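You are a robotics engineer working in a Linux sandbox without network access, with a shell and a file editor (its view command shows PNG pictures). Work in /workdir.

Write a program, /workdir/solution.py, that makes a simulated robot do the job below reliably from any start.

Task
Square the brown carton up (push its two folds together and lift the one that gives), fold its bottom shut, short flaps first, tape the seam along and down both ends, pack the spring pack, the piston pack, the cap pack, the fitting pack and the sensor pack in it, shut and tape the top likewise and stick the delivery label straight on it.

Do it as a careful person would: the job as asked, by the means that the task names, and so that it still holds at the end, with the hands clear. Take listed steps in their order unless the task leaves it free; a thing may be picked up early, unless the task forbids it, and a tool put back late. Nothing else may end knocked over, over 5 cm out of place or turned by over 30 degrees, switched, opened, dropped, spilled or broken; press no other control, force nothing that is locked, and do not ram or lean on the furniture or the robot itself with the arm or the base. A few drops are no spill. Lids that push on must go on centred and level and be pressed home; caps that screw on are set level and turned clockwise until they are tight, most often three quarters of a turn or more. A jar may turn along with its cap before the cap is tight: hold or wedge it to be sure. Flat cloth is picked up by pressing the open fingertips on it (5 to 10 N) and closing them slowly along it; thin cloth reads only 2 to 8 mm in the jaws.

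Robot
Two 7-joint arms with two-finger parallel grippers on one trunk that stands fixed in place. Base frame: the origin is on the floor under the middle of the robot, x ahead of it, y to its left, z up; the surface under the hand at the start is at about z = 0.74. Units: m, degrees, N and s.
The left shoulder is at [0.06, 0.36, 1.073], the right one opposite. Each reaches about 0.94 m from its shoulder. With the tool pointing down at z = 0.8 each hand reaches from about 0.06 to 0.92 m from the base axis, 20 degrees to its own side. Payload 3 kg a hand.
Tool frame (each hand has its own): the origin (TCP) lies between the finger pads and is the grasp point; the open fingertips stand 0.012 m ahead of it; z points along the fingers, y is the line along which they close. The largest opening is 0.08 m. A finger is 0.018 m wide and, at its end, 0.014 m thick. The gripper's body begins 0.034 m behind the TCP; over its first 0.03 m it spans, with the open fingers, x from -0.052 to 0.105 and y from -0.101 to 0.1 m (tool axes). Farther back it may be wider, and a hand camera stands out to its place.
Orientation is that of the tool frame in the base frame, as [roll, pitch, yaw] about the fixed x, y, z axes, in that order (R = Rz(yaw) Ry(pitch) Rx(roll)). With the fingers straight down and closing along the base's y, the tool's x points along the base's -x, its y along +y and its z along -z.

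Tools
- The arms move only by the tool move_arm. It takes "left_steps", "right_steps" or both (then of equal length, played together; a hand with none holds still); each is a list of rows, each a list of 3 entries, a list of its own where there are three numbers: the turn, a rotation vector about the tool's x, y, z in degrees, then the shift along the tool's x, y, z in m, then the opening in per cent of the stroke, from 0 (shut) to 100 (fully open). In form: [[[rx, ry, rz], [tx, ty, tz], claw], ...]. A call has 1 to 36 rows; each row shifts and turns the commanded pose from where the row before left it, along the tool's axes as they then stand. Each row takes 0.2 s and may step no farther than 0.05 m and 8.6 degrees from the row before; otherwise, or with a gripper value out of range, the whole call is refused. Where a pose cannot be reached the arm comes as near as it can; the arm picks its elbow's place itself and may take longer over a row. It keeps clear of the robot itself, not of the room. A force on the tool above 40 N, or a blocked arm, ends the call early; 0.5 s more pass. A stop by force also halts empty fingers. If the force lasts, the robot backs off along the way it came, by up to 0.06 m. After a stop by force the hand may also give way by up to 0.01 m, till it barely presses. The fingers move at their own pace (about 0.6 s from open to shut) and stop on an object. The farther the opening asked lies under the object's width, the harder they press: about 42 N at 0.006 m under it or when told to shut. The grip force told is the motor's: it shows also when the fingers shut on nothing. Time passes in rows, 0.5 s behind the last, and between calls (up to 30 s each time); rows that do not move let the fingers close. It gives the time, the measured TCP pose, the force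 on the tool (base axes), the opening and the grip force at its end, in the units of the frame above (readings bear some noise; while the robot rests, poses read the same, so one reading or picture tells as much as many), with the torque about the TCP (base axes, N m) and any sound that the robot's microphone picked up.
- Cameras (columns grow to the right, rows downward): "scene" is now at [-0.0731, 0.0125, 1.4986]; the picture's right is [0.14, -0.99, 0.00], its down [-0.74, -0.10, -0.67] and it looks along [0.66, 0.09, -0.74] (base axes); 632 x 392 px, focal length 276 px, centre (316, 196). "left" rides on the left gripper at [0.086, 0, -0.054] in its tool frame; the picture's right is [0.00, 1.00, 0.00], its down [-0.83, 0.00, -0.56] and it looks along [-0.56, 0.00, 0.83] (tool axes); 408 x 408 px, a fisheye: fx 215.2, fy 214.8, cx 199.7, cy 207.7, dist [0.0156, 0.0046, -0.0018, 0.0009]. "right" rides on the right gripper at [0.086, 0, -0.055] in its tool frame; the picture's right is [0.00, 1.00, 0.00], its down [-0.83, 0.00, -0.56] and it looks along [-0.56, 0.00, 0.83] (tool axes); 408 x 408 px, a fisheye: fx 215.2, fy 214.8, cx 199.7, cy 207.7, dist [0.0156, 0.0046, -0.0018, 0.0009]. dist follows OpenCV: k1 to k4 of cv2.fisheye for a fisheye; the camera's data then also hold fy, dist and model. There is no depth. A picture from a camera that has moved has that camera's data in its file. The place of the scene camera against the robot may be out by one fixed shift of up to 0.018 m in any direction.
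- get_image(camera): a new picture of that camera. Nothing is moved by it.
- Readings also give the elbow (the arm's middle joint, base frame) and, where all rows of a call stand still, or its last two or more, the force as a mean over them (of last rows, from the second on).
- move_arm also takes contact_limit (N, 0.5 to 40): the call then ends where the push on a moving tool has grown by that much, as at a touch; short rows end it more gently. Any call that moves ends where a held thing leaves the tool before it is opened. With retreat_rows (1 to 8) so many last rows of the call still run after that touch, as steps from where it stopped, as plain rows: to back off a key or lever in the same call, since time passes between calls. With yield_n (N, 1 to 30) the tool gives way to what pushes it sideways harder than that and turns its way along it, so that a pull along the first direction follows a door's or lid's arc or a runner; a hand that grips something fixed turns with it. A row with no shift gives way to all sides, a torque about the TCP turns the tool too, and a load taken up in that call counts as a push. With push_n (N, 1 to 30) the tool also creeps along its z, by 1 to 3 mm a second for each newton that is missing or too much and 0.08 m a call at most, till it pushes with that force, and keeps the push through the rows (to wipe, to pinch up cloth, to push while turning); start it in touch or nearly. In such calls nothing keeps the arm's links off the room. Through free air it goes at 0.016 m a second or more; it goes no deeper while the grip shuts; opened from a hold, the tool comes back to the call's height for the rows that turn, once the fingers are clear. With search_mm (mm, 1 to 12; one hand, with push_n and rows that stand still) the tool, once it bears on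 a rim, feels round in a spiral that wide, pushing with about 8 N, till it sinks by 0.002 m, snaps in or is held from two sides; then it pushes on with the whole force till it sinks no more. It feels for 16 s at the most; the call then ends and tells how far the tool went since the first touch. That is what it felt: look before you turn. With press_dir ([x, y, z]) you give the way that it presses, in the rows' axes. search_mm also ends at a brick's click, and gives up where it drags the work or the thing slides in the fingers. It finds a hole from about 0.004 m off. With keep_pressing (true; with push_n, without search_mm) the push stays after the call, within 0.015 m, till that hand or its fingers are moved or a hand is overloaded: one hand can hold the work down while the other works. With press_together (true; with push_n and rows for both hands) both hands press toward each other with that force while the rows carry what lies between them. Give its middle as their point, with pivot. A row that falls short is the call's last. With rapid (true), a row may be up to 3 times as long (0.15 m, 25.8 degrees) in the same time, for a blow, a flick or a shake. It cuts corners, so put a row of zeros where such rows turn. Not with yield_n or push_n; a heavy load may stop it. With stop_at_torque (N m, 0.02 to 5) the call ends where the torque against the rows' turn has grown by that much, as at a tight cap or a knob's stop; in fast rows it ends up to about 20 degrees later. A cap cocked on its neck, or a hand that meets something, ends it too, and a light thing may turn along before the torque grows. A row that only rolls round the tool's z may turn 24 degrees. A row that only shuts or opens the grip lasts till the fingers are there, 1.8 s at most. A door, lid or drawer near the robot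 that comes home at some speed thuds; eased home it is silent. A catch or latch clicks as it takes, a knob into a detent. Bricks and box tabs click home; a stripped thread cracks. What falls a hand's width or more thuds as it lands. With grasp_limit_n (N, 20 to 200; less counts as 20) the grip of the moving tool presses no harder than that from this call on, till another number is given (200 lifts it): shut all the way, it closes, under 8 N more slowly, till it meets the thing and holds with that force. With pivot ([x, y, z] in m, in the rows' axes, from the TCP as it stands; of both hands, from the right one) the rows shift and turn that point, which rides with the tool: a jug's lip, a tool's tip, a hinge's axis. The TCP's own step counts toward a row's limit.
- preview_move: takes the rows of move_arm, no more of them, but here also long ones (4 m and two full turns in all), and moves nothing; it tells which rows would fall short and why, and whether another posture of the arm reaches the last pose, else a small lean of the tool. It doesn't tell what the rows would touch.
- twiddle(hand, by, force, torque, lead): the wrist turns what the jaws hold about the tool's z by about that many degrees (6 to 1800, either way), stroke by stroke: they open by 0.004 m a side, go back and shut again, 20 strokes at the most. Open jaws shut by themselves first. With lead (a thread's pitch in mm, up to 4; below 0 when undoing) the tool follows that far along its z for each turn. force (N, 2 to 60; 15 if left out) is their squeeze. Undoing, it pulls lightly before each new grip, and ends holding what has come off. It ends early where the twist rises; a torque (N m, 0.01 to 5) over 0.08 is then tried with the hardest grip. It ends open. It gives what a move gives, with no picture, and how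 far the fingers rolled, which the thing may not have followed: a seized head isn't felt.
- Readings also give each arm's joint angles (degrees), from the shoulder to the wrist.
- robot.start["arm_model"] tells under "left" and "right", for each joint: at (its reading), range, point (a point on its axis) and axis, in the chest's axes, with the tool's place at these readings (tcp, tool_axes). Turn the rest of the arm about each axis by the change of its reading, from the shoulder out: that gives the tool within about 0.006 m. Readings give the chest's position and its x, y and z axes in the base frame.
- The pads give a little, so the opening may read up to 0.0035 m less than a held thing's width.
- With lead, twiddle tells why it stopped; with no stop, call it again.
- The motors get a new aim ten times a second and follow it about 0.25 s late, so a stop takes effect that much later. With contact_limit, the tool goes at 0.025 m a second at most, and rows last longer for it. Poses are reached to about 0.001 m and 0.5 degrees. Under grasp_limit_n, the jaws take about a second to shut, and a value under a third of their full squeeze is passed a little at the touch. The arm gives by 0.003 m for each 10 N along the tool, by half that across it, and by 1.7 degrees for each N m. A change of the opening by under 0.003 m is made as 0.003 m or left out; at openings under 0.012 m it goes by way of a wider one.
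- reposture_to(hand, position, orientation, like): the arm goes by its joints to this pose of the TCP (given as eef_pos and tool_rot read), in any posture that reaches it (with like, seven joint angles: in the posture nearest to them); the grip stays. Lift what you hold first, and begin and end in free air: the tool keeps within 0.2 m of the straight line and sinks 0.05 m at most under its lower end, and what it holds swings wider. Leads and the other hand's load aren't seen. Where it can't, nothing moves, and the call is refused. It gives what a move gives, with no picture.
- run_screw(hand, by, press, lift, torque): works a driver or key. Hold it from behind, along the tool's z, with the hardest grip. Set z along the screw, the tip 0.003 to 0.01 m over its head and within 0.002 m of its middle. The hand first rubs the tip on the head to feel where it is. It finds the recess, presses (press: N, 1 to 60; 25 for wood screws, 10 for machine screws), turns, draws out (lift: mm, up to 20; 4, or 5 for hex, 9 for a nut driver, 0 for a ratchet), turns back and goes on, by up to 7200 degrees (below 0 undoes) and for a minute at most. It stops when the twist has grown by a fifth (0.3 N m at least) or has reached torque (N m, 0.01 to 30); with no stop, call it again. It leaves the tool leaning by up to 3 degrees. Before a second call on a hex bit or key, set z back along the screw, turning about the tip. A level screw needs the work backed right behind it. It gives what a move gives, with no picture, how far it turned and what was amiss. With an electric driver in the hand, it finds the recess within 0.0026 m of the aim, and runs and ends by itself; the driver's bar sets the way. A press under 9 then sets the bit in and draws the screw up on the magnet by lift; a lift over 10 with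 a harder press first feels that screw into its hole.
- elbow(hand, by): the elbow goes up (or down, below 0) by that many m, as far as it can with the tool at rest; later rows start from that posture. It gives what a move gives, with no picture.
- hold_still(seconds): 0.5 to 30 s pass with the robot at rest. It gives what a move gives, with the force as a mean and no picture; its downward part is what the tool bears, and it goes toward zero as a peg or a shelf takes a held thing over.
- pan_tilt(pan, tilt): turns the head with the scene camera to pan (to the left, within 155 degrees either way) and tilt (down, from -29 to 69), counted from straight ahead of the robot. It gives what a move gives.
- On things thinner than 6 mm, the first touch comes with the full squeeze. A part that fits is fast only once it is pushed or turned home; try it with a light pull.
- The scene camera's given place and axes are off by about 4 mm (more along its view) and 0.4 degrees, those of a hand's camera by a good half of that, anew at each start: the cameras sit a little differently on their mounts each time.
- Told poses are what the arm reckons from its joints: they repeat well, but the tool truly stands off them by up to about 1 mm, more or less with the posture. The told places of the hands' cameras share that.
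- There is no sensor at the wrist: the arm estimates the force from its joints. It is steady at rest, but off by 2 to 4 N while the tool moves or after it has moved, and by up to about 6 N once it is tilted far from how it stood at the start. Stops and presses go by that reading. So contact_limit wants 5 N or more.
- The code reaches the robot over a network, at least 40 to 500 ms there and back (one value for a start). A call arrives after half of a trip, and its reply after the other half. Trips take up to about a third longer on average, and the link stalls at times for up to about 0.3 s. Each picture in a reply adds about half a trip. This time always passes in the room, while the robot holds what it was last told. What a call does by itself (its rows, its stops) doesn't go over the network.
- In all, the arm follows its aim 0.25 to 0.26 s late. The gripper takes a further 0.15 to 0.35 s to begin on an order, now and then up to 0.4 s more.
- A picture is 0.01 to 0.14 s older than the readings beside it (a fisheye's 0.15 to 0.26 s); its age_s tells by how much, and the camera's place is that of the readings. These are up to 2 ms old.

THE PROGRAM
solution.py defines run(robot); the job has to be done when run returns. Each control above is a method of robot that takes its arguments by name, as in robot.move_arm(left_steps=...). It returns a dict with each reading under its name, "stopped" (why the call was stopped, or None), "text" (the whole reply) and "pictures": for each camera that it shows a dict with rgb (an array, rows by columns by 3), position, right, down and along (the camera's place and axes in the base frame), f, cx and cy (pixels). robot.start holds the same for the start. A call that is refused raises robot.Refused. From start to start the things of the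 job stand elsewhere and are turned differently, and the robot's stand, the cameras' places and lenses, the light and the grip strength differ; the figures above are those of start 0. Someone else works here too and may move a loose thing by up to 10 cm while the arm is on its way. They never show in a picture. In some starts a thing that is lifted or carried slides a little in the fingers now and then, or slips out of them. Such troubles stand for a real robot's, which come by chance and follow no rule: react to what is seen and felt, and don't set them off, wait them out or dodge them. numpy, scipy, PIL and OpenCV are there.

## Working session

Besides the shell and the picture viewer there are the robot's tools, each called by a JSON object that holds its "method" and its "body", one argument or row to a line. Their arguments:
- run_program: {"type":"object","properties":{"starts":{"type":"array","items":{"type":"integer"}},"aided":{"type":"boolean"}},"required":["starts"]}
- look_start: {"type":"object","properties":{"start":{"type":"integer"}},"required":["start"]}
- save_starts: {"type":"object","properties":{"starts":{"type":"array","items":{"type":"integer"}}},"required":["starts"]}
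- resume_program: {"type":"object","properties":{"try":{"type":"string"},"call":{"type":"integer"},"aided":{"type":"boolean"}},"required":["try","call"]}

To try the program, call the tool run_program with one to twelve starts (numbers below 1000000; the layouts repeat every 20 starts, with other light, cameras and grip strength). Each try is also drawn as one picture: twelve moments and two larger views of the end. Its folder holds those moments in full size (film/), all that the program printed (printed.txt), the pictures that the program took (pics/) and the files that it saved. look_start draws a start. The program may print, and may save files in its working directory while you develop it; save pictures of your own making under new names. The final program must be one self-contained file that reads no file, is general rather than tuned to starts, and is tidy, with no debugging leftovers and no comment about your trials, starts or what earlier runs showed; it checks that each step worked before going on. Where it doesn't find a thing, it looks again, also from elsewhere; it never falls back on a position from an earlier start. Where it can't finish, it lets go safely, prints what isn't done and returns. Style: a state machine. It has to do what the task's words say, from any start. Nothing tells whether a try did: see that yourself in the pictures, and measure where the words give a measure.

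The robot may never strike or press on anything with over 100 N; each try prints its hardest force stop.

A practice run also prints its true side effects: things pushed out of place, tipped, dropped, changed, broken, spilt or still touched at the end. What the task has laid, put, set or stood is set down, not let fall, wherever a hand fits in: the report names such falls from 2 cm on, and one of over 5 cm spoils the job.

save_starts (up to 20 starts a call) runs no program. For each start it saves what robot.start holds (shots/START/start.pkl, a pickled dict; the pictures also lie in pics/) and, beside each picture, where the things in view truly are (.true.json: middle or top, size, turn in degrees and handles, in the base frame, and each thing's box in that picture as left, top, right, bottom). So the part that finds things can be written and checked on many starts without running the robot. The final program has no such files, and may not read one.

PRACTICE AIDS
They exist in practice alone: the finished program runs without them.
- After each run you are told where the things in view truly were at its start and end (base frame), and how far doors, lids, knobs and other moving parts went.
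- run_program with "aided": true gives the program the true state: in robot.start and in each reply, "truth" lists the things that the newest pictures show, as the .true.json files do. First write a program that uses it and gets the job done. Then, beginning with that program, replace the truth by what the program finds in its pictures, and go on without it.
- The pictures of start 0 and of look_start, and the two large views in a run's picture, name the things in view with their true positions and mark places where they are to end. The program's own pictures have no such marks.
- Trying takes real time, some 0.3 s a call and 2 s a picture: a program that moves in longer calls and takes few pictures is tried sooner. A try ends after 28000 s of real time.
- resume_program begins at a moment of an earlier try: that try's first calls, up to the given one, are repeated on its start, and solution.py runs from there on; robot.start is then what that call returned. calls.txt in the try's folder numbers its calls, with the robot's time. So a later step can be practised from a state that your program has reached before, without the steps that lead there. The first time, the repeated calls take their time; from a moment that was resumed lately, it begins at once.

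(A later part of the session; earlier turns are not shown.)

```bash
cd /workdir && cat src/10_vision.py
```

```text
# ------------------------------------------------------------------ vision

FAINT_GROWTH = 15                       # pixels by which a patch may grow into its faint edges


def ramp(values, zero, one):
    return np.clip((values - zero) / (one - zero), 0, 1).astype(np.float32)


def blur(image, sigma):
    return cv2.GaussianBlur(image.astype(np.float32), (0, 0), sigma)


def sample(image, pixels):
    pixels = pixels.astype(np.float32).reshape(len(pixels), -1, 2)
    return cv2.remap(image.astype(np.float32), pixels, None, cv2.INTER_LINEAR, borderValue=0)


def edge_points(faces, count=10):
    """Points along the edges of the faces, as faces x edges x count x 3."""
    share = ((np.arange(count) + 0.5) / count)[:, None]
    return faces[:, :, None] * (1 - share) + np.roll(faces, -1, 1)[:, :, None] * share


class View:
    """A picture of a hand camera, with the hand's own parts masked out."""

    def __init__(self, picture, hand_pose):
        self.picture = picture
        self.eye = np.array(picture["position"])
        self.axes = np.column_stack([picture[axis] for axis in ("right", "down", "along")])
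        red, green, blue = np.moveaxis(np.log(blur(picture["rgb"], 0.8) + 2), -1, 0)
        self.warm, self.green = red - blue, green - (red + blue) / 2
        self.light = (red + green + blue) / 3
        rows, columns = np.indices(red.shape)
        self.free = np.hypot(columns - picture["cx"], rows - picture["cy"]) < 1.07 * picture["f"]
        self.hide(hand_faces(hand_pose, finger_parts(hand_pose.opening) + [HAND_PARTS[0]]), 6)
        self.free[int(picture["cy"] + 0.68 * picture["f"]):] = False

    def project(self, points):
        x, y, z = np.moveaxis((points - self.eye) @ self.axes, -1, 0)
        radius = np.hypot(x, y) + 1e-9
        angle = np.arctan2(radius, z)
        bend = np.minimum(angle, 1.5) ** 2
        scale = angle * np.polyval([*self.picture["dist"][::-1], 1], bend) / radius
        return np.stack([self.picture["cx"] + self.picture["f"] * x * scale,
                         self.picture["cy"] + self.picture["fy"] * y * scale], -1)

    def silhouette(self, faces):
        mask = np.zeros(self.warm.shape, np.uint8)
        corners = np.concatenate([faces[:, :, None], edge_points(faces, 6)], 2)
        ahead = ((faces - self.eye) @ self.axes[:, 2] > 0).any(1)
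        for outline in self.project(corners).reshape(len(faces), -1, 2)[ahead]:
            cv2.fillPoly(mask, [np.round(outline * 16).astype(np.int32)], 1, shift=4)
        return mask

    def hide(self, faces, margin=2):
        self.free = self.free & (cv2.dilate(self.silhouette(faces), np.ones((2 * margin + 1,) * 2)) == 0)

    def confine(self, points):
        """Hides all but the close neighbourhood of the points."""
        pixels = self.project(points).round().astype(int)
        columns, rows = pixels[((pixels >= 0) & (pixels < self.free.shape[::-1])).all(1)].T
        mask = np.zeros(self.free.shape, np.uint8)
        mask[rows, columns] = 1
        self.free = self.free & (cv2.dilate(mask, np.ones((9, 9))) > 0)

    def table_cast(self):
        """The table's colour in this camera, found as the commonest one beside the card's."""
        pixels = self.project(ground(0))
        seen = sample(self.free, pixels) > 0.99
        warm, green = (sample(blur(c, 1.5), pixels)[seen] for c in (self.warm, self.green))
        guesses = np.arange(-0.4, 0.6, 0.005)
        votes = [sum(math.sqrt(np.sum(abs(warm - g - offset) < 0.025)) for offset in (0, 0, CARD_COLOUR[0]))
                 for g in guesses]
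        table = abs(warm - guesses[np.argmax(votes)]) < 0.04
        return np.median(warm[table]), np.median(green[table])

    def balance(self, cast):
        """Counts colour and lightness from the table's."""
        self.warm = self.warm - cast[0]
        self.green = self.green - cast[1]
        table = self.free & (self.table() > 0.5)
        self.light = self.light - np.median(self.light[table if table.sum() > 500 else self.free])
        return self

    def table(self):
        return ramp(np.hypot(blur(self.warm, 1), blur(self.green, 1)), 0.08, 0.02)

    def card(self):
        """How much each pixel is card; at the edges, as its share in the mix with what lies behind."""
        shade, rgb = ramp(self.warm, 0.04, 0.3), blur(self.picture["rgb"], 0.6)
        cores = [cv2.erode(core.astype(np.float32), np.ones((size, size))) for core, size in ((shade > 0.7, 3), (shade < 0.4, 7))]
        inner, outer = (blur(rgb * core[..., None], 3) / (blur(core, 3)[..., None] + 1e-6) for core in cores)
        tint = inner - outer * (inner * outer).sum(-1, keepdims=True) / ((outer ** 2).sum(-1, keepdims=True) + 1)
        share = np.clip((rgb * tint).sum(-1) / ((inner * tint).sum(-1) + 1), 0, 1)
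        at_edge = (sum(cores) == 0) & (np.minimum(blur(cores[0], 3), blur(cores[1], 3)) > 0.004)
        return np.where(at_edge, share, shade)

    def tape(self):
        return ramp(self.warm, 0.42, 0.56)

    def dark(self):
        return ramp(self.light, -0.35, -1.0) * ramp(self.warm, 0.0, -0.1)

    def bright(self):
        return ramp(self.light, -0.1, 0.3) * ramp(self.warm, 0.05, -0.05)

    def paper(self):
        return ramp(blur(self.warm, 1), -0.02, -0.06) * ramp(blur(self.warm, 1), -0.2, -0.15)

    def white(self):
        return (ramp(self.warm, -0.01, -0.12) * ramp(self.warm, -0.34, -0.24)
                * ramp(self.green, 0.12, 0.06) * ramp(self.light, -1.1, -0.8))

    def tinted(self, colour, on_card=False):
        """How much each pixel is of the colour, from 0 to 1; shaded card is itself rather warm."""
        least, full = 0.12, 0.6
        if on_card and colour[0] > 0:
            least = np.interp(self.light, [-1.0, -0.4], [0.5, 0.28])
            full = least + 0.3
        strength = math.hypot(*colour)
        along = (self.warm * colour[0] + self.green * colour[1]) / strength
        across = abs(self.warm * colour[1] - self.green * colour[0]) / strength
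        return ramp(along / strength, least, full) * ramp(across - 0.12 * along, 0.14, 0.06)

    def red(self):
        return self.tinted(RED)

    def pack(self, colour, on_card=False, growth=0):
        """The patches of a pack's colour, with the white labels inside them filled in.

        They grow by so many pixels into what has the colour faintly, as the thin rim of a far pack has.
        """
        if colour == WHITE:
            return self.white()
        tint = self.tinted(colour, on_card)
        if on_card and colour[0] > 0:       # on the box's dark floor, colour bleeds outward and grain looks warm
            glow = tint * np.exp(self.light)
            tint = tint * ramp(glow / (cv2.dilate(glow, np.ones((9, 9))) + 1e-6), 0.3, 0.6)
            _, labels, stats, _ = cv2.connectedComponentsWithStats((tint > 0.45).astype(np.uint8))
            tint = tint * ((stats[labels, cv2.CC_STAT_AREA] > 40) & (labels > 0))
        core = ((tint > 0.55) & self.free).astype(np.uint8)
        faint = (tint > (0.36 if colour[0] > 0 else 0.2)) & self.free
        for _ in range(growth):
            core = cv2.dilate(core, np.ones((3, 3))) & faint
        filled = np.zeros_like(core)
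        outlines, _ = cv2.findContours(cv2.morphologyEx(core, cv2.MORPH_CLOSE, np.ones((7, 7))),
                                       cv2.RETR_EXTERNAL, cv2.CHAIN_APPROX_SIMPLE)
        for hull in map(cv2.convexHull, outlines):
            if cv2.contourArea(hull) < 0.3 * self.picture["f"] ** 2:
                cv2.fillConvexPoly(filled, hull, 1)
        return np.maximum(blur(filled, 0.8), tint * cv2.dilate(filled, np.ones((7, 7))))


def layers(views, shade):
    """The views, each with a shade made of it."""
    return [(view, shade(view)) for view in views]


CELL = 0.004
GROUND_X, GROUND_Y = np.arange(0.28, 1.15, CELL), np.arange(-0.85, 0.55, CELL)


def ground(height):
    """A level grid of points over the table."""
    x, y = np.meshgrid(GROUND_X, GROUND_Y, indexing="ij")
    return np.stack([x, y, np.full_like(x, TABLE + height)], -1)


def plan_view(shaded, height):
    """The shades laid on a level grid, nearer views counting more."""
    points = ground(height)
    total, weights = 0, 1e-6
    for view, shade in shaded:
        pixels = view.project(points)
        weight = (sample(view.free, pixels) > 0.99) / np.linalg.norm(points - view.eye, axis=-1) ** 6
        total = total + weight * sample(shade, pixels)
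        weights = weights + weight
    return (total / weights).astype(np.float32)


def read_plan(plan, points):
    return sample(plan, (points[:, 1::-1] - (GROUND_Y[0], GROUND_X[0])) / CELL)


def peaks(plan, size, count):
    """The middles of the strongest patches of about that size."""
    cells = int(size / CELL) | 1
    plan = blur(cv2.blur(plan, (cells, cells)), 2)
    for _ in range(count):
        i, j = np.unravel_index(plan.argmax(), plan.shape)
        if plan[i, j] < 0.03:
            return
        yield GROUND_X[i], GROUND_Y[j]
        plan[max(0, i - cells // 2):i + cells // 2, max(0, j - cells // 2):j + cells // 2] = 0


def trace(view, shade, model, values, reach, offsets):
    """For the model's outline in a view: edge strength across it, and how it moves with the values."""
    faces = model(*values)
    pixels = view.project(edge_points(faces))
    tangent = np.gradient(pixels, axis=2).reshape(-1, 2)
    pixels = pixels.reshape(-1, 2)
    length = np.linalg.norm(tangent, axis=1) + 1e-9
    normal = tangent[:, ::-1] * vec(1, -1) / length[:, None]
    inside = sample(view.silhouette(faces), pixels[:, None] + vec(-2, 2)[:, None] * normal[:, None])
    normal *= np.sign(inside[:, 0] - inside[:, 1])[:, None]
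    clear = sample(view.free, pixels[:, None] + vec(-3, 0, 3)[:, None] * normal[:, None]).min(1) > 0.99
    used = clear & (abs(inside[:, 0] - inside[:, 1]) > 0.8)
    if not used.any():
        return np.zeros((0, len(offsets))), np.zeros((0, len(values))), np.zeros(0)
    lines = pixels[used, None] + offsets[:, None] * normal[used, None]
    step = [sample(shade, lines + side * 1.8 * normal[used, None]) for side in (-1, 1)]
    strength = np.clip(step[0] - step[1], 0, 1) * sample(view.free, lines)
    motion = [20 * ((view.project(edge_points(model(*(values + nudge / 20)))).reshape(-1, 2) - pixels) * normal).sum(1)
              for nudge in np.diag(reach)]
    return strength, np.array(motion).T[used], length[used]


def along_rows(table, offsets, wanted):
    """Each row of the table, whose columns belong to the offsets, read at the wanted offset."""
    place = np.interp(wanted, offsets, np.linspace(0, len(offsets) - 1.001, len(offsets)))
    rows, low = np.arange(len(table)), place.astype(int)
    return table[rows, low] * (low + 1 - place) + table[rows, low + 1] * (place - low)


def settle(strength, motion, weight, gaps, width):
    """The change of all values at once that draws the outline onto the edges close to it."""
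    change = np.zeros(motion.shape[1])
    damping = 0.02 * weight.sum()
    for _ in range(6):
        left = gaps - (motion @ change)[:, None]
        pull = strength * np.exp(-(left / width) ** 2 / 2)
        weighted = motion.T * weight / (pull.sum(1) + 1)
        change += np.linalg.solve(weighted * pull.sum(1) @ motion + damping * np.eye(len(change)),
                                  weighted @ (pull * left).sum(1) - damping * change)
    return np.clip(change, -1, 1)


def fit(shaded, model, guess, reach, levels=5):
    """Moves a model's outline onto the edges of a shade, in ever finer searches.

    The first three values (x, y, yaw) are searched together, further ones each by itself.
    Returns the values and the share of the outline that lies on an edge.
    """
    values, reach = vec(*guess), vec(*reach)
    offsets = np.arange(-40, 40.1, 0.5)
    steps = np.linspace(-1, 1, 7)
    groups = [[0, 1, 2]] + [[k] for k in range(3, len(values))]
    quality = 0.0
    for level in range(levels):
        narrowed = reach * vec(*[0.5] * 3, *[0.7] * (len(values) - 3)) ** level
        traces = [trace(view, shade, model, values, narrowed, offsets) for view, shade in shaded]
        strength, motion, weight = (np.concatenate(part) for part in zip(*traces))
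        if weight.sum() < 25:
            return values, 0.0
        width = max(0.5, abs(motion[:, :2]).max() / 6)
        smooth = cv2.GaussianBlur(strength.astype(np.float32), (41, 1), 2 * width)
        change = np.zeros(len(values))
        for group in groups:
            trials = np.tile(change, (len(steps) ** len(group), 1))
            trials[:, group] = list(itertools.product(steps, repeat=len(group)))
            score = along_rows(smooth, offsets, trials @ motion.T) @ weight
            change = trials[np.argmax(score - 0.002 * weight.sum() * (trials ** 2).sum(1))]
        change += settle(strength, motion, weight, offsets - (motion @ change)[:, None], width + 1)
        values += change * narrowed
        quality = ramp(along_rows(cv2.dilate(strength, np.ones((1, 3))), offsets, motion @ change), 0.1, 0.45) @ weight / weight.sum()
    return values, quality


def search(shaded, model, seeds, reach):
    """The best fit from many first guesses."""
    rough = sorted((fit(shaded, model, seed, reach, 2) for seed in seeds), key=lambda f: -f[1])
    fine = [fit(shaded, model, values, vec(*reach) / 2) for values, _ in rough[:4]]
    return max(fine, key=lambda f: f[1], default=(None, 0.0))


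def best_spot(shaded, faces, guess, seeds, reach):
    """The spot whose faces fit, near the guess if that fits well, else anywhere; and how well."""
    def model(*values):
        return faces(Spot(*values))
    best = search(shaded, model, [guess] if guess else [], reach)
    if best[1] < 0.8:
        other = search(shaded, model, seeds(), reach)
        best = other if other[1] > best[1] + 0.12 * (best[1] >= 0.6) else best
    return (Spot(*best[0]), best[1]) if best[1] >= 0.6 else (None, 0.0)


def find_flat(views, guess=None):
    card = layers(views, View.card)

    def seeds():
        return [(x, y, yaw) for x, y in peaks(plan_view(card, FLAT[2]), 0.3, 1) for yaw in range(-45, 46, 15)]
    return best_spot(card, lambda s: flat_block(s).faces(), guess, seeds, (0.045, 0.045, 10))[0]


def find_gun(views, guess=None):
    """The gun's spot (or None), the side on which it lies, and whether it stands on its edge instead."""
    def attempt(side, edgewise):
        shaded = layers(views, View.tape if edgewise else View.red)
        faces = edgewise_gun_faces if edgewise else gun_faces

        def seeds():
            plan = plan_view(layers(views, View.red), 0.04)
            places = [Spot(x, y, yaw).shifted(-along * heading(yaw)) for x, y in peaks(plan, 0.05, 3)
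                      for yaw in range(-180, 180, 15) for along in (0.034, -0.1)]
            plan = blur(plan_view(shaded, 0.04), 4)
            return sorted(places, key=lambda s: -read_plan(plan, np.array([s.point(0.034), s.point(-0.1)])).min())[:10]
        spot, quality = best_spot(shaded, lambda s: faces(s, side), guess, seeds, (0.02, 0.02, 18))
        return quality, (spot, side, edgewise)
    fits = [attempt(1, False)]
    if fits[0][0] < 0.85:
        fits += [attempt(-1, False), attempt(1, True), attempt(-1, True)]
    return max(fits, key=lambda f: f[0])[1]


def find_label(views, allowed, guess=None):
    """The label on its feeder: a bright sheet with a dark surround."""
    bright = layers(views, View.bright)

    def seeds():
        surround = blur(plan_view(layers(views, View.dark), FEEDER[2]), 8)
        plan = np.sqrt(blur(plan_view(bright, FEEDER[2]), 6) * surround) * allowed
        return [(x + dx, y, yaw) for x, y in peaks(plan, 0.08, 2) for dx in (-0.03, 0) for yaw in (-30, 0, 30)]
    return best_spot(bright, lambda s: label_block(s, FEEDER[2]).faces(), guess, seeds, (0.025, 0.025, 18))[0]


def find_label_on(views, guess, height):
    """The label where it sticks on the card."""
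    white = layers(views, lambda view: 1 - view.card())
    return best_spot(white, lambda s: label_block(s, height).faces(), guess, list, (0.025, 0.025, 18))[0]


def find_held_label(views, hand):
    """How far the label has slid and turned in the hand, as (across, out, twist); None if it is not seen."""
    seeds = itertools.product((-0.015, 0, 0.015), (0, 0.015), (-15, 0, 15))
    slip, quality = search(layers(views, View.white), functools.partial(held_label_faces, hand), seeds, (0.012, 0.012, 12))
    return slip if quality > 0.6 else None


def pack_places(patches, pack, allowed):
    """The likeliest places of a pack: where a patch of its colour stands out."""
    plan = plan_view(patches, pack.floor + 0.7 * pack.height)
    return list(peaks((plan - blur(plan, pack.length / CELL)) * allowed, pack.length, 3))


def find_pack(views, ways, allowed):
    """Of the ways in which a pack may lie, the one that the views show, with its spot; or None."""
    def attempt(pack, patches):
        def seeds():
            return [(x, y, yaw) for x, y in pack_places(patches, pack, allowed) for yaw in range(0, 180, 30)]
        spot, quality = best_spot(patches, lambda s: pack.at(s).block().faces(), pack.spot, seeds, (0.018, 0.018, 18))
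        if spot and pack.spot:
            spot = spot._replace(yaw=pack.spot.yaw + wrap(spot.yaw - pack.spot.yaw, 180))
        return quality, pack.at(spot)
    colour, on_card, fits = ways[0].colour, ways[0].floor > 0, []
    for growth in (0,) if on_card or colour == WHITE else (0, FAINT_GROWTH):
        patches = layers(views, lambda view: view.pack(colour, on_card, growth))
        fits += [attempt(way, patches) for way in ways]
        quality, pack = max(fits, key=lambda f: f[0])
        if quality > 0.85:
            break
    return pack if pack.spot else None


def find_packed(view, ways, box, others):
    """Likewise for a pack in the box, among others whose labels are as white as it may be."""
    view = copy.copy(view)
    for other in others:
        if ways[0].colour == WHITE or other.floor > ways[0].top - 0.01:
            view.hide(other.block().faces(), 0)
    inside = (abs(box.local(ground(0))[..., :2]) < vec(LENGTH, WIDTH) / 2).all(-1)
    pack = find_pack([view], ways, inside)
    return pack if pack and (abs(box.local(pack.spot.point())[:2]) < vec(LENGTH, WIDTH) / 2).all() else None


def tape_cover(views, box, upright):
    """How much of the far end, the seam and the near end the views show to be taped."""
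    top, end = HINGE[upright] + CARD, LENGTH / 2 + CARD
    stretches = (((end, top - 0.04), (end, top - 0.02), box.along), ((0.102, top), (-0.11, top), Z),
                 ((-end, top - 0.012), (-end, top - 0.04), -box.along))
    shares = []
    for first, last, normal in stretches:
        points = np.array([[box.point(along, left, height) for left in (-0.008, 0, 0.008)]
                           for along, height in np.linspace(first, last, 20)])
        taped = [sample(view.tape() * view.free, view.project(points)) > 0.4
                 for view in views if (view.eye - points.mean((0, 1))) @ normal > 0]
        shares.append(np.mean(np.any(taped, 0)))
    return shares


def find_carton(views, faces, guess, shapes, spread):
    """Fits the carton's spot and some angles, of which the first set is the likeliest.

    Returns the spot, the angles and the fit's quality.
    """
    card = layers(views, View.card)

    def model(x, y, yaw, *angles):
        return faces(Spot(x, y, yaw), *angles)

    def centred(x, y, yaw, angles):
        middle = model(0, 0, yaw, *angles).mean((0, 1))
        return x - middle[0], y - middle[1], yaw, *angles
    reach = vec(0.024, 0.024, 8, *spread)
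    best = search(card, model, [(*guess, *shapes[0])], reach)
    if best[1] < 0.8:
        seeds = [centred(x, y, guess.yaw + turned, angles) for x, y in peaks(plan_view(card, 0.06), 0.2, 1)
                 for turned in range(-80, 90, 20) for angles in shapes]
        best = max(best, search(card, model, seeds + [(*guess, *angles) for angles in shapes], 1.6 * reach),
                   key=lambda f: f[1])
    values, quality = fit(card, model, best[0], reach / 4)
    return Spot(*values[:3]), values[3:], quality


def table_area(views):
    """The cells of the level grid that lie on the table: the hull of all that has its colour."""
    table = cv2.morphologyEx((plan_view(layers(views, View.table), 0) > 0.5).astype(np.uint8), cv2.MORPH_OPEN, np.ones((5, 5)))
    _, labels, stats, _ = cv2.connectedComponentsWithStats(table)
    i, j = np.nonzero((stats[labels, cv2.CC_STAT_AREA] > 600) & (table > 0))
    area = np.zeros_like(table)
    if len(i):
        cv2.fillConvexPoly(area, cv2.convexHull(np.column_stack([j, i])), 1)
    return area


def find_leaflet(views, area):
    """The spot of the leaflet's foot, pointing away from the robot; or None."""
    paper = cv2.morphologyEx((plan_view(layers(views, View.paper), 0) * area > 0.5).astype(np.uint8),
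                             cv2.MORPH_OPEN, np.ones((2, 3)))
    count, labels, stats, _ = cv2.connectedComponentsWithStats(paper)
    wide = [k for k in range(1, count) if stats[k, cv2.CC_STAT_WIDTH] * CELL > 0.25
            and stats[k, cv2.CC_STAT_HEIGHT] * CELL > 0.08]
    if not wide:
        return None
    sheet = labels == max(wide, key=lambda k: stats[k, cv2.CC_STAT_AREA])
    columns = np.flatnonzero(sheet.any(0))
    feet = np.column_stack([GROUND_X[sheet.argmax(0)[columns]], GROUND_Y[columns], np.zeros(len(columns))])

    def on_line(spot):
        return feet[abs(spot.local(feet)[:, 0]) < 0.006]
    line = max((Spot(x, y, yaw) for x, y, _ in feet[::3] for yaw in range(-25, 26)), key=lambda s: len(on_line(s)))
    return Spot(*on_line(line)[:, :2].mean(0), line.yaw)
```

```bash
cd /workdir && cat src/20_poses.py
```

```text
# ------------------------------------------------------------- hand poses
#
# "box" is the spot of the standing carton, "upright" tells whether its top is up, and a side
# is 1 (left) or -1 (right). "wall" is the spot of the wall that the lying carton rests on.

TIP, HALF_FINGER = 0.0125, 0.009        # fingertip ahead of the TCP, half a finger's width
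OPEN = 0.08
GRASP_DEPTH, PACKING_TILT = 0.003, 22   # tilted so, the hand's camera clears the box's wall
DOWN = aim(-Z, -X)
GUN_TILT = 17                           # the gun's handle then rests against the camera
GUN_GRIP = (-0.037, -0.016, 0.027)      # on the handle, in the lying gun's axes
ROLLER = vec(-0.1795, -0.034, -0.002)   # from the grip, in the axes of a hand square to the gun


def watching(target, azimuth, lean=30, distance=0.3):
    """An open hand that points at a target from a compass direction, its camera on the low side."""
    return Pose(target, aim(leaning(-heading(azimuth), lean), heading(azimuth)), OPEN).backed(distance)


def park_pose(box, side):
    return watching(box.point(0, 0, 0.11), box.yaw + side * 130, 25, 0.32)


def end_views(box, upright):
    """From these the right hand sees the near and the far end of the seam."""
    return (watching(box.point(-0.1, 0, HINGE[upright]), box.yaw - 160, 15, 0.18),
            watching(box.point(0.135, 0, HINGE[upright]), box.yaw - 25, 10, 0.13))


def aside_pose(side):
    return Pose(vec(0.5, 0.38 * side - 0.12, 1.1), DOWN, OPEN)


def flat_press(flat, rise):
    return Pose(flat.point(0, 0, FLAT[2] + rise), aim(-Z, -flat.along), OPEN).backed(TIP)


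def wall_spot(flat):
    return flat.shifted(flat.left * WIDTH / 2)


def flat_spot(wall):
    return wall.shifted(-wall.left * WIDTH / 2)


def ridge(wall, skew):
    """The fold that rises as the carton opens."""
    return wall.point(0, -LENGTH / 2 - WIDTH * cos(skew) - CARD * sin(skew), 2 * CARD + WIDTH * sin(skew))


def fold_stop(wall, skew, standoff=0.0):
    """Fingers against the fold that stays down; they yield as the wall beside them rises."""
    room = max(0.0, 0.036 - 0.055 * cos(skew) / sin(skew))
    at = wall.point(0, LENGTH / 2 + 0.001 + CARD * sin(skew) + room + standoff, 0.0015)
    return placing(vec(-HALF_FINGER, 0, 0.012), at, aim(-Z, wall.left), 0.045)


def fold_push(wall, skew, depth):
    """Fingers that push the rising fold toward the other and lift it by friction."""
    at = ridge(wall, skew) + wall.left * depth - 0.009 * Z
    return placing(vec(-HALF_FINGER, 0, 0.012), at, aim(-Z, -wall.left), 0.045)


def fold_nest(wall, skew, push, gap, roll=15):
    """One finger behind the raised fold, the other over the upper wall."""
    depth = OPEN * sin(roll) - gap
    out = max(-(depth - CARD * (1 + cos(skew))) * sin(roll) / cos(roll), -depth * cos(skew) / sin(skew))
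    at = ridge(wall, skew) + wall.left * (push - out) - depth * Z
    return placing(vec(0, -OPEN / 2, TIP), at, aim(leaning(wall.left, roll), -wall.along), OPEN)


def hoist_pose(wall, skew):
    """Jaws over the near edge of the lying sleeve's upper flap."""
    at = wall.point(0.022 - SLEEVE / 2, -WIDTH * cos(skew), WIDTH * sin(skew) + 1.5 * CARD)
    return Pose(at, aim(wall.along, wall.left), 0.045)


def hanging_pose(box, skew):
    """The same grip once the sleeve hangs from that flap, now its left one."""
    at = box.point(WIDTH / 2 * cos(skew), WIDTH / 2 * sin(skew) + CARD / 2, SLEEVE - 0.022)
    return Pose(at, aim(-Z, -box.along))


def pinch_pose(box, upright, side, angle=0.0, skew=90.0, lift=0.0):
    """Jaws over the edge of a long flap; the two hands are staggered to clear each other."""
    crease = box.point(side * (0.034 + WIDTH / 2 * cos(skew)), side * WIDTH / 2 * sin(skew), HINGE[upright] + lift)
    up = Z * cos(angle) - side * box.left * sin(angle)
    face = side * box.left * cos(angle) + Z * sin(angle)
    return Pose(crease + 0.06 * up + CARD / 2 * face, aim(-up, -box.along))


def flap_pose(crease, inward, angle, axes, radius, standoff):
    """Open fingertips on the outer face of a flap."""
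    face = -inward * cos(angle) + Z * sin(angle)
    tips = crease + radius * (inward * sin(angle) + Z * cos(angle))
    tips = tips + (CARD + standoff + HALF_FINGER * abs(axes[:, 0] @ face)) * face
    return Pose(tips, axes, OPEN).backed(TIP)


def short_flap_pose(box, upright, end, angle, rise=0.0):
    """Both fingertips on the edge of the near (-1) or the far (1) short flap."""
    radius = np.interp(angle, [40, 90], [FLAP, FLAP - 0.008])
    edge = box.point(end * (LENGTH / 2 - radius * sin(angle) + CARD / 2 * cos(angle)), 0,
                     HINGE[upright] - SHORT_DROP + FLAP * cos(angle) + CARD * sin(angle) + rise)
    return Pose(edge, aim(-Z, -box.along), OPEN).backed(TIP)


def long_flap_pose(box, upright, side, angle, standoff=0.0):
    inward = -side * box.left
    crease = box.point(-side * 0.045, side * WIDTH / 2, HINGE[upright])
    return flap_pose(crease, inward, angle, aim(leaning(inward, 47), box.left), 0.048, standoff)


def short_flaps_hold(box, upright, rise):
    """The shut fingers between the short flaps, the edge of the hand's body on both."""
    edge = box.point(0, -0.022, HINGE[upright] + rise)
    return placing(vec(-0.019, 0, -0.034), edge, aim(leaning(box.left, 48), box.left), 0.0)


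def hug_pose(box, upright, side, gap):
    """The sides of the open fingertips against the upper edge of a long wall."""
    at = box.point(0, side * (WIDTH / 2 + CARD + gap), HINGE[upright] - 0.009)
    return placing(vec(-HALF_FINGER, 0, TIP), at, aim(-Z, side * box.left), OPEN)


def seam_hold(box, upright, rise):
    """One fingertip on each long flap, at the near end."""
    at = box.point(-0.078, 0, HINGE[upright] + CARD + rise)
    opening = np.interp(rise, [0.012, 0.055], [0.055, OPEN])
    return placing(vec(HALF_FINGER, 0, TIP), at, aim(leaning(box.along, 20), -box.along), opening)


def edge_hold(box, upright, rise):
    """Both fingertips on the shut left flap, clear of the seam."""
    crease = box.point(0.02, WIDTH / 2, HINGE[upright])
    return flap_pose(crease, -box.left, 90, aim(leaning(-box.left, 35), box.left), 0.025, rise)


def gun_grasp(gun):
    return Pose(gun.point(*GUN_GRIP), aim(-Z, -gun.along) @ turn(Y, -GUN_TILT))


def gun_end_grasp(gun, side, toward):
    """Jaws on the end of the handle, the camera toward the head (1) or away from it (-1)."""
    return Pose(gun.point(-0.135, -0.016 * side, 0.029 if side > 0 else 0.018), aim(-Z, toward * gun.along), 0.045)


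def skimming(pose):
    """The pose at the height at which the held gun just clears the table."""
    lying = gun_grasp(Spot(0, 0, 0))
    corners = (np.vstack([block.rim(h) for block in gun_blocks(Spot(0, 0, 0)) for h in block.height]) - lying.at) @ lying.axes
    return pose.at_height(TABLE + 0.025 - (corners @ pose.axes[2]).min())


def gun_axes(box, lean):
    """The axes of a hand square to the gun, whose head points down and leans to the far end."""
    head = leaning(box.along, lean)
    return np.column_stack([-head, np.cross(box.left, -head), box.left])


def roller_pose(box, upright, along, rise, lean, slack=0.0):
    """The gun with its roller's axis so far along the seam and so high over the shut flaps.

    By the slack, the roller stands farther out of the hand than it should.
    """
    axes = gun_axes(box, lean)
    return Pose(box.point(along, 0, HINGE[upright] + CARD + rise) - axes @ (ROLLER - slack * X), axes @ turn(Y, -GUN_TILT))


def squeeze_pose(middle, box, side, roll, gap):
    """Open fingertips on a long wall; roll turns the camera from up (0) over near (-90) to down."""
    tilt = np.interp(roll, [-180, -90, -30, 0], [-8, 0, 0, 10])
    axes = aim(-side * box.left, Z * cos(roll) + box.along * sin(roll)) @ turn(Y, -tilt)
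    reach = TIP * cos(tilt) + HALF_FINGER * abs(sin(tilt))
    return Pose(middle + side * box.left * (WIDTH / 2 + CARD + gap + reach), axes, OPEN)


def gripped_size(pack, turned):
    return pack.length if turned % 180 else pack.width


def pack_grasp(pack, turned, tilt):
    """Jaws on a pack's upper edge; turned by 0 or 180 they take it across its width."""
    camera = heading(pack.spot.yaw + turned)
    return Pose(pack.spot.point(0, 0, pack.height - GRASP_DEPTH), aim(leaning(camera, tilt), camera),
                min(OPEN, gripped_size(pack, turned) + 0.018))


def drag_pose(pack, azimuth, camera, roll):
    """One open fingertip on a pack's top; the other one hangs beside it, clear of the table."""
    roll = min(roll, math.degrees(math.asin((pack.height - 0.008) / 0.091)))
    axes = aim(leaning(heading(azimuth), roll), heading(azimuth + camera))
    return placing(vec(0, math.copysign(OPEN / 2, axes[2, 1]), TIP), pack.spot.point(0, 0, pack.height), axes, OPEN)


def packing_pitch(along):
    """To get to the near end of the box, the fingers have to point there."""
    return np.interp(along, [-0.042, -0.029, -0.015], [28, 18, 0])


def packing_pose(box, pack, along, left, floor):
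    """A held pack just over a floor in the box."""
    pitch = packing_pitch(along)
    axes = turn(box.left, pitch) @ aim(leaning(-box.left, PACKING_TILT), -box.left)
    rise = 0.003 + (pack.height - GRASP_DEPTH) * cos(pitch) + pack.width / 2 * sin(pitch)
    return Pose(box.point(along, left, floor + rise), axes)


def landed(box, pack, along, left, floor):
    """How the pack lies once it is let go there."""
    x, y, _ = box.point(along - np.interp(packing_pitch(along), [0, 18], [0, 0.012]), left)
    return pack._replace(spot=Spot(x, y, box.yaw + 90), floor=floor)


def inspecting_pose(box):
    return Pose(box.point(0, 0.03, 0.25), aim(leaning(-box.left, PACKING_TILT), -box.left), OPEN)


def label_spot(box):
    """The label belongs lengthwise on one half of the top."""
    return box.shifted(-0.036 * box.left)


def label_jaw(label, height, forward, up, slope, opening):
    """The lower fingertip at a place counted from the label's first fold; the fingers slope down."""
    axes = aim(leaning(label.along, 90 - slope), label.left)
    at = label.point(forward - LABEL_PANEL / 2, 0, height + up)
    return placing(vec(0, math.copysign(opening / 2, -axes[2, 1]), TIP), at, axes, opening)


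def label_press(label, height, along, lean):
    """Two fingertips side by side on the label, the hand leaning toward its far right corner."""
    outward = heading(label.yaw - 30)
    return placing(vec(HALF_FINGER, 0, TIP), label.point(along, 0, height), aim(leaning(-outward, lean), outward), 0.012)
```

```bash
cd /workdir && cat src/40_scene.py
```

```text
# ---------------------------------------------------------------- planning

SHOULDER = {hand: vec(0.06, 0.36 * SIDE[hand], 1.073) for hand in HANDS}
WRIST, WRIST_OFFSET = 0.207, 0.088      # the wrist lies so far behind the TCP and off the tool's axis
ARM_REACH = 0.71                        # from the shoulder to the wrist
# The first packs' ways in the box, as (along, floor): each pushes those before it on to make room for the fingers.
PUSHES = (((-0.031, 0.02), (-0.042, 0.007)),
          ((0.014, 0.027), (-0.012, 0.027), (0.012, 0.027), (0.012, 0.007), (-0.029, 0.007)),
          ((0.015, 0.013), (0.0, 0.013), (0.016, 0.013), (0.016, 0.0035)))


@functools.lru_cache
def hand_points(opening):
    """Points along the edges of all parts of a hand, in the tool's axes."""
    faces = hand_faces(Pose(vec(0, 0, 0), np.eye(3)), list(HAND_PARTS) + finger_parts(opening)).reshape(-1, 6, 4, 3)
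    edges = [np.linspace(a, b, 2 + int(np.linalg.norm(b - a) / 0.02))
             for face in faces[:, :4].reshape(-1, 4, 3) for a, b in zip(face, np.roll(face, 1, 0))]
    return np.unique(np.vstack(edges).round(4), axis=0)


def clearance(points, blocks):
    return min((block.clearance(points) for block in blocks), default=1.0)


def hand_clearance(pose, blocks):
    opening = OPEN if pose.opening is None else round(pose.opening, 3)
    return clearance(hand_points(opening) @ pose.axes.T + pose.at, blocks)


def stretch_margin(hand, pose):
    """How far the wrist stays inside the arm's reach."""
    x, y, z = (pose.backed(WRIST).at - SHOULDER[hand]) @ pose.axes
    return ARM_REACH - math.hypot(math.hypot(x, y) - WRIST_OFFSET, z)


def within_reach(hand, pose):
    return pose.shifted(min(0, stretch_margin(hand, pose) - 0.015) * X)


def reach_margin(hand, pose):
    """Likewise, but none if the wrist would have to turn too far."""
    wrist = pose.backed(WRIST).at - SHOULDER[hand]
    twist = swing_twist(hand, pose.axes)[3] - math.degrees(math.atan2(wrist[1], wrist[0]))
    return stretch_margin(hand, pose) if abs(twist - TWIST_MIDDLE[hand]) < 155 else -1.0


def safest(options, margins, cost, enough):
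    """Of the options whose margins all suffice the cheapest, else the one that lacks least."""
    best, best_margin = None, -math.inf
    for option in sorted(options, key=cost):
        margin = enough
        for value in margins(option):
            margin = min(margin, value)
            if margin <= best_margin:
                break
        else:
            best, best_margin = option, margin
            if margin >= enough:
                break
    return best, best_margin


def spots(xs, ys, yaws):
    return [Spot(*values) for values in itertools.product(xs, ys, yaws)]


def spots_between(first, last, count):
    return [Spot(*values) for values in np.linspace(first, last, count + 1)[1:]]


def intrudes(pack, zones):
    return any(zone.gap(pack.block()) < 0 for zone in zones)


def grasp_margins(pose, blocks):
    yield reach_margin("left", pose)
    yield hand_clearance(pose, blocks)


def grasps(pack, blocks, for_packing):
    """The ways in which the left hand can take a pack, as (turn, tilt), the best first."""
    turns = (0, 180) if for_packing or pack.length > 0.065 else (0, 90, 180, 270)
    tilts = (PACKING_TILT,) if for_packing else (0, PACKING_TILT, 40, -20)
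    costs = {}
    for turned, tilt in itertools.product(turns, tilts):
        pose = pack_grasp(pack, turned, tilt)
        margin = min(grasp_margins(pose, blocks))
        if margin > 0.003:
            twist = swing_twist("left", pose.axes)[3]
            costs[turned, tilt] = max(0.0, 0.008 - margin), abs(tilt - 10) + 30 * (turned % 180 > 0) + abs(twist) / 10
    return sorted(costs, key=costs.get)


def packing_way(box, pack, packed):
    """Where a held pack goes among the packed ones, as (along, left, floor) in turn; or None.

    The hand only fits in near the middle, so the first three packs push each other
    toward the near end, and the last two go on top of them.
    """
    def room(station):
        lying = landed(box, pack, *station)
        yield WALL - 2 * CARD - lying.top
        yield hand_clearance(packing_pose(box, pack, *station).opened(pack.width + 0.009), [other.block() for other in packed])
        yield min((other.block().gap(lying.block()) for other in packed if other.top > lying.floor + 0.004), default=1.0)

    def margins(station):
        yield from room(station)
        if station[2] > 2 * CARD:
            middle = landed(box, pack, *station).spot.point()[None]
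            yield max(-other.block().clearance(middle) - 0.012 for other in packed if other.top == station[2])

    def cost(station):
        lying = landed(box, pack, *station)
        return lying.floor + min((other.spot.distance(lying.spot) for other in packed if other.top == lying.floor), default=0.0)
    if len(packed) < len(PUSHES):
        way = [(along, -0.012, floor) for along, floor in PUSHES[len(packed)]]
        if min(room(way[0])) > -0.006:
            return way
    floors = [2 * CARD] + [other.top for other in packed]
    options = itertools.product(np.arange(-0.042, 0.016, 0.003), (-0.012, -0.02, -0.03, -0.004), floors)
    station, margin = safest(options, margins, cost, -0.003)
    return [station] if margin > -0.006 else None


def regrasp(box, packed):
    """If the last pack blocks the middle of the box too early, the pose to take it again; else None."""
    *others, pack = packed
    along, left, _ = box.local(pack.spot.point())
    if len(packed) >= len(PUSHES) or along < -0.028:
        return None
    reached, skew = np.clip(along, -0.015, 0.016), wrap(pack.spot.yaw - box.yaw - 90, 180)
    opening = pack.width * cos(skew) + 0.02 * abs(sin(skew)) + 2 * abs(along - reached) + 0.01
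    pose = packing_pose(box, pack, reached, np.clip(left, -0.03, -0.004), pack.floor - 0.005).opened(opening)
    fits = opening <= OPEN and abs(skew) < 35 and hand_clearance(pose, [other.block() for other in others]) > -0.006
    return pose if fits else None


class Scene:
    """Where the things on the table were last seen, and where there is room to work."""

    def __init__(self):
        self.area = self.leaflet = self.label = None
        self.gun = None                                     # where it belongs
        self.packs = {pack.name: pack for pack in PACKS}    # those not yet packed, in their order
        self.upset = set()                                  # those that may lie on another face
        self.carton = None                                  # its spot and its faces
        self.opening = self.work = self.taping = None       # where the carton is to be for each task

    def survey(self, views):
        """Finds all things and plans the work; True if they are all there."""
        area = table_area(views)
        self.leaflet, flat = find_leaflet(views, area), find_flat(views)
        if not self.leaflet or not flat:
            return False
        along, left, _ = np.moveaxis(self.leaflet.local(ground(0)), -1, 0)
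        self.area = area * ((along < 0) | (abs(left) > 0.7 * LEAFLET_WIDTH))
        self.carton = flat, flat_block(flat).faces()
        self.gun = find_gun(views, self.gun)[0]
        self.label = find_label(views, self.area, self.label)
        if not self.gun or not self.label:
            return False
        self.opening, self.work, self.taping = self.opening_spot(), self.work_spot(), self.taping_spot()
        self.find_packs(views, self.packs)
        return True

    def masked(self, views, pack):
        """The views without all that might be taken for the pack."""
        solids = [block.faces() for block in self.fixtures()]
        if bounds(*self.carton).height[1] > 2 * FLAT[2]:
            solids.append(self.carton[1])
        if pack.colour == WHITE:
            solids += [other.block().faces() for other in self.packs.values() if other.spot and other.name != pack.name]
        views = [copy.copy(view) for view in views]
        for view in views:
            view.hide(np.vstack(solids))
            view.confine(ground(0)[self.area > 0])
        return views

    def pack_area(self):
        return cv2.erode(self.area, np.ones((5, 5))) * (np.hypot(GROUND_X[:, None], GROUND_Y) < 1.0)

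    def find_packs(self, views, names):
        """Looks for the named packs on the table and returns the names of those it finds."""
        found = []
        for name in sorted(names, key=lambda n: self.packs[n].colour == WHITE):
            pack = self.packs[name]
            pack = find_pack(self.masked(views, pack), pack.ways_to_lie() if name in self.upset else [pack], self.pack_area())
            if pack and self.table_margin(pack.spot.point()[None]) > 0:
                self.packs[name] = pack
                found.append(name)
        return found

    def close_looks(self, views, pack):
        """Poses from which the left hand has a close look at the places where the pack may be."""
        patches = layers(self.masked(views, pack), lambda view: view.pack(pack.colour, growth=FAINT_GROWTH))
        for x, y in pack_places(patches, pack, self.pack_area()):
            poses = [within_reach("left", Pose(vec(x, y, TABLE + height), DOWN, OPEN)) for height in (0.16, 0.2, 0.25, 0.32)]
            yield safest(poses, lambda pose: [hand_clearance(pose, self.obstacles())], lambda pose: pose.at[2], 0.03)[0]

    def table_margin(self, points):
        """How far the points stay inside the table's usable part."""
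        return read_plan(cv2.distanceTransform(self.area.astype(np.uint8), cv2.DIST_L2, 3) * CELL, points).min()

    def feeder_blocks(self):
        return [feeder_block(self.label), label_block(self.label, FEEDER[2])]

    def fixtures(self):
        """What has to stay in its place."""
        return self.feeder_blocks() + list(gun_blocks(self.gun)) + leaflet_blocks(self.leaflet)

    def clutter(self):
        """What might be taken for card."""
        return [pack.block() for pack in self.packs.values() if pack.spot and pack.colour[0] > 0] + list(gun_blocks(self.gun))

    def obstacles(self, but=None):
        if not self.work:
            return []
        packs = [pack.block() for pack in self.packs.values() if pack.spot and pack.name != but]
        return packs + [bounds(*self.carton)] + self.fixtures()

    def opening_spot(self):
        """Where the flat carton has room to be opened."""
        fixtures, now = self.fixtures(), self.carton[0]

        def margins(flat):
            wall = wall_spot(flat)
            yield self.table_margin(wall.point()[None]) - 0.07
            yield reach_margin("left", fold_stop(wall, 2))
            for pose in (fold_nest(wall, 10, -0.015, 0.006), fold_stop(wall, 88, 0.01), fold_push(wall, 2, -0.008)):
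                yield hand_clearance(pose, fixtures) + 0.004
            yield min(flat_block(flat).gap(block) for block in fixtures)
            yield clearance(edge_points(lying_faces(wall, 122)).reshape(-1, 3), fixtures)
        options = spots(np.arange(0.56, 0.72, 0.01), np.arange(-0.36, -0.04, 0.005), (0, -8, 8))
        return safest(options, margins, lambda s: abs(s.x - 0.59) + abs(s.y - now.y) + 0.003 * abs(s.yaw), 0.015)[0]

    def work_spot(self):
        """Where the standing carton is folded, turned over and packed."""
        fixtures = self.fixtures()

        def margins(box):
            yield self.table_margin(box.point()[None]) - 0.085
            yield stretch_margin("left", packing_pose(box, PACKS[0], -0.042, -0.015, 0.007)) - 0.02
            for side in (1, -1):
                for pose in (squeeze_pose(box.point(0.045, 0, 0.092), box, side, 0, 0.015),
                             squeeze_pose(box.point(-0.045, 0, 0.165), box, side, -180, 0.015),
                             squeeze_pose(box.point(0.05, 0, 0.168), box, side, -90, 0.015),
                             long_flap_pose(box, True, side, -42, 0.02), short_flap_pose(box, True, side, 0)):
                    yield hand_clearance(pose, fixtures) + 0.005
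            yield clearance(Standing(box, True, left=-45, right=-45).faces().reshape(-1, 3), fixtures) - 0.02
        options = spots(np.arange(0.55, 0.67, 0.01), np.arange(-0.3, -0.04, 0.01), (0,))
        return safest(options, margins, lambda s: s.distance(Spot(0.58, -0.18, 0)), 0.01)[0]

    def taping_spot(self):
        """Where the gun gets at both ends; the nearer the robot, the more the box has to turn."""
        fixtures = self.fixtures()

        def margins(box):
            yield self.table_margin(box.point(-0.078)[None]) - 0.01
            yield clearance(Standing(box, True, 90, 90, 90, 90, 90).faces().reshape(-1, 3), fixtures) - 0.03
            far = roller_pose(box, True, 0.145, -0.055, 8)
            yield stretch_margin("right", far)
            yield hand_clearance(far, leaflet_blocks(self.leaflet)) + 0.005
            yield clearance(box.point(0.245, 0, 0.145)[None], fixtures) + 0.005
        options = [Spot(x, y, np.interp(x, [0.53, 0.65], [28, 16]))
                   for x in np.arange(0.53, 0.66, 0.01) for y in np.arange(-0.26, -0.1, 0.01)]
        return safest(options, margins, lambda s: s.distance(Spot(0.6, -0.2, 0)), 0.015)[0]

    def work_zones(self):
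        """The room that the carton and the hands at work on it will take up, the open box's last."""
        way = [flat_block(spot) for spot in spots_between(self.carton[0], self.opening, 3)]
        return way + [Block(self.opening, (-0.135, 0.135), (-0.25, 0.255), (0, 0.001)),
                      Block(self.taping, (-0.17, 0.19), span(0.23), (0, 0.001)),
                      Block(self.work, (-0.17, 0.19), span(0.28), (0, 0.2))]

    def packable(self, pack, box_zone, moved=None):
        """Whether the pack can be taken when its turn comes, maybe with another one moved."""
        packs = {**self.packs, **({moved.name: moved} if moved else {})}
        later = list(packs.values())[list(packs).index(pack.name) + 1:]
        return bool(grasps(pack, [other.block() for other in later] + [box_zone] + self.fixtures(), True))

    def in_the_way(self, pack, zones):
        return intrudes(pack, zones) or not self.packable(pack, zones[-1])

    def staging(self, pack, zones, picky):
        """A grasp, and the pack at a free place outside the zones; or None.

        If picky, the place leaves the hand room to pack this pack and the others.
        """
        now, blocks = pack.spot, self.obstacles(pack.name)
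        ways = grasps(pack, blocks, False)
        ready = [other for other in self.packs.values() if other != pack and not self.in_the_way(other, zones)]

        def setting_down(moved):
            return safest(ways, lambda way: grasp_margins(pack_grasp(moved, *way), blocks), ways.index, 0.008)

        def margins(moved):
            block = moved.block()
            yield min(zone.gap(block) for zone in zones[-4:])
            yield min(other.gap(block) for other in blocks + zones[:-4]) - 0.015
            yield self.table_margin(block.rim()) - 0.01
            for other in ([moved] + ready) * picky:
                yield 1.0 if self.packable(other, zones[-1], moved) else -1.0
            yield setting_down(moved)[1]
        if not ways:
            return None
        places = [s for s in spots(np.arange(0.38, 0.86, 0.02), np.arange(-0.05, 0.5, 0.02), (0,))
                  if clearance(s.point()[None], zones + blocks) > 0.03 and self.table_margin(s.point()[None]) > 0.035]
        options = [pack.at(s._replace(yaw=now.yaw + turned)) for s in places for turned in range(-180, 180, 30)]
        moved, margin = safest(options, margins, lambda p: p.spot.distance(now) + abs(p.spot.yaw - now.yaw) / 1500, 0.008)
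        return (setting_down(moved)[0], moved) if margin > 0.003 else None

    def drag(self, pack):
        """The hand, the pose and the shift that draw a hemmed-in pack into the open, or None."""
        blocks = self.obstacles(pack.name)

        def has_room(shift):
            block, halfway = pack.shifted(shift).block(), pack.shifted(shift / 2).block()
            return (self.table_margin(block.rim()) > 0.01 and min(other.gap(block) for other in blocks) > -0.003
                    and min(other.gap(halfway) for other in blocks if other.height[0] < 0.05) > -0.008)

        def margins(option):
            hand, pose, shift = option
            for share in (0, 1, 0.5):
                yield reach_margin(hand, pose.shifted(share * shift)) + 0.004
                yield hand_clearance(pose.shifted(share * shift), blocks)
        costs = {}
        for shift in (length * heading(way) for length in (0.035, 0.06, 0.09, 0.12) for way in range(60, 301, 20)):
            if has_room(shift):
                freed = grasps(pack.shifted(shift), blocks, False)
                if freed or shift[0] < -0.03:
                    costs[tuple(shift)] = shift[0] + 1.2 * np.linalg.norm(shift) + (not freed)
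        touches = [(hand, drag_pose(pack, *angles)) for hand in HANDS
                   for angles in itertools.product(range(0, 360, 20), (90, -90), (10, 17))]
        options = [(hand, pose, vec(*shift)) for hand, pose in touches
                   if min(margins((hand, pose, vec(0, 0, 0)))) > 0.002 for shift in costs]
        option, margin = safest(options, margins, lambda o: costs[tuple(o[2])], 0.008)
        return option if margin > 0.002 else None

    def gun_in_place(self, gun, side, edgewise):
        return side > 0 and not edgewise and gun.distance(self.gun) < 0.03 and abs(wrap(gun.yaw - self.gun.yaw)) < 15

    def gun_margins(self, pose):
        """How well the right hand gets to a pose at the gun, between the wall and the other things."""
        edge = GROUND_Y[self.area.any(0)].min()
        wall = Block(Spot(0.5, edge, 0), span(2), (-1, -0.01), (0, 1))
        yield reach_margin("right", pose)
        yield reach_margin("right", pose.at_height(1.07))
        yield hand_clearance(pose, [wall, bounds(*self.carton)] + leaflet_blocks(self.leaflet))

    def gun_end(self, gun, side):
        """Which way the camera points to take the gun by its end, and the margin for that."""
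        return safest((-1, 1), lambda toward: self.gun_margins(gun_end_grasp(gun, side, toward)), lambda t: 0, 0.02)

    def gun_drag(self, gun, side):
        """The pose on the middle of the gun's roll, and the shifts that draw it into the open."""
        def margins(shift):
            yield self.table_margin(gun.point(0.02)[None] + shift) - 0.05
            yield self.gun_end(gun.shifted(shift), side)[1]
        shifts = [self.gun.point() + vec(x, y, 0) - gun.point() for x in (-0.08, -0.04, 0, 0.04) for y in (-0.12, -0.06, 0, 0.06)]
        shift = safest(shifts, margins, np.linalg.norm, 0.04)[0]
        return self.gun_stroke(gun.point(0.037, 0.01 * side, 0.056), shift), [shift]

    def gun_tipping(self, gun, side):
        """The pose on top of the roll of a gun that stands on its edge, and the shifts that tip it onto its plate."""
        top = edgewise_gun_faces(gun, side)[..., 2].max() - TABLE + 0.001
        lever = top * Z - 0.014 * side * gun.left
        shifts = [turn(gun.along, -side * angle) @ lever - lever for angle in sweep(0, 42, 5)]
        return self.gun_stroke(gun.point(0.033, 0.02 * side, top), shifts[-1]), shifts

    def gun_stroke(self, tips, shift):
        """A pose with the shut fingertips at that place, from which the hand can make the shift."""
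        poses = [Pose(tips, aim(-Z, heading(azimuth)), 0.0).backed(TIP) for azimuth in range(0, 360, 30)]
        pose, margin = safest(poses, lambda p: (*self.gun_margins(p), *self.gun_margins(p.shifted(shift))),
                              lambda p: p.axes[0, 0], 0.02)
        if margin < 0:
            raise Trouble("the hand cannot get at the tape gun")
        return pose

    def route(self, hand, start, goal, load=0.0):
        """Up, across over all that stands on the table, and down; a load hangs so far below.

        Low down near its shoulder a hand is in line with its forearm, so it rises to turn there.
        """
        blocks = self.obstacles()
        near = min(np.linalg.norm((pose.at - SHOULDER[hand])[:2]) for pose in (start, goal)) < 0.46
        lowest = 0.98 if near and deviation(start, goal)[1] > 30 else min(start.at[2], goal.at[2], 1.16)
        for height in np.arange(lowest, 1.17, 0.02):
            way = [pose.at_height(max(height, pose.at[2])) for pose in (start, goal)]
            poses = between(hand, *way, 16)
            below = np.array([p.at + 0.05 * heading(a) - load * Z for p in poses for a in range(0, 360, 45)])
            if min(hand_clearance(p, blocks) for p in poses) > 0.015 and (not load or clearance(below, blocks) > 0.01):
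                break
        return way + [goal]
```

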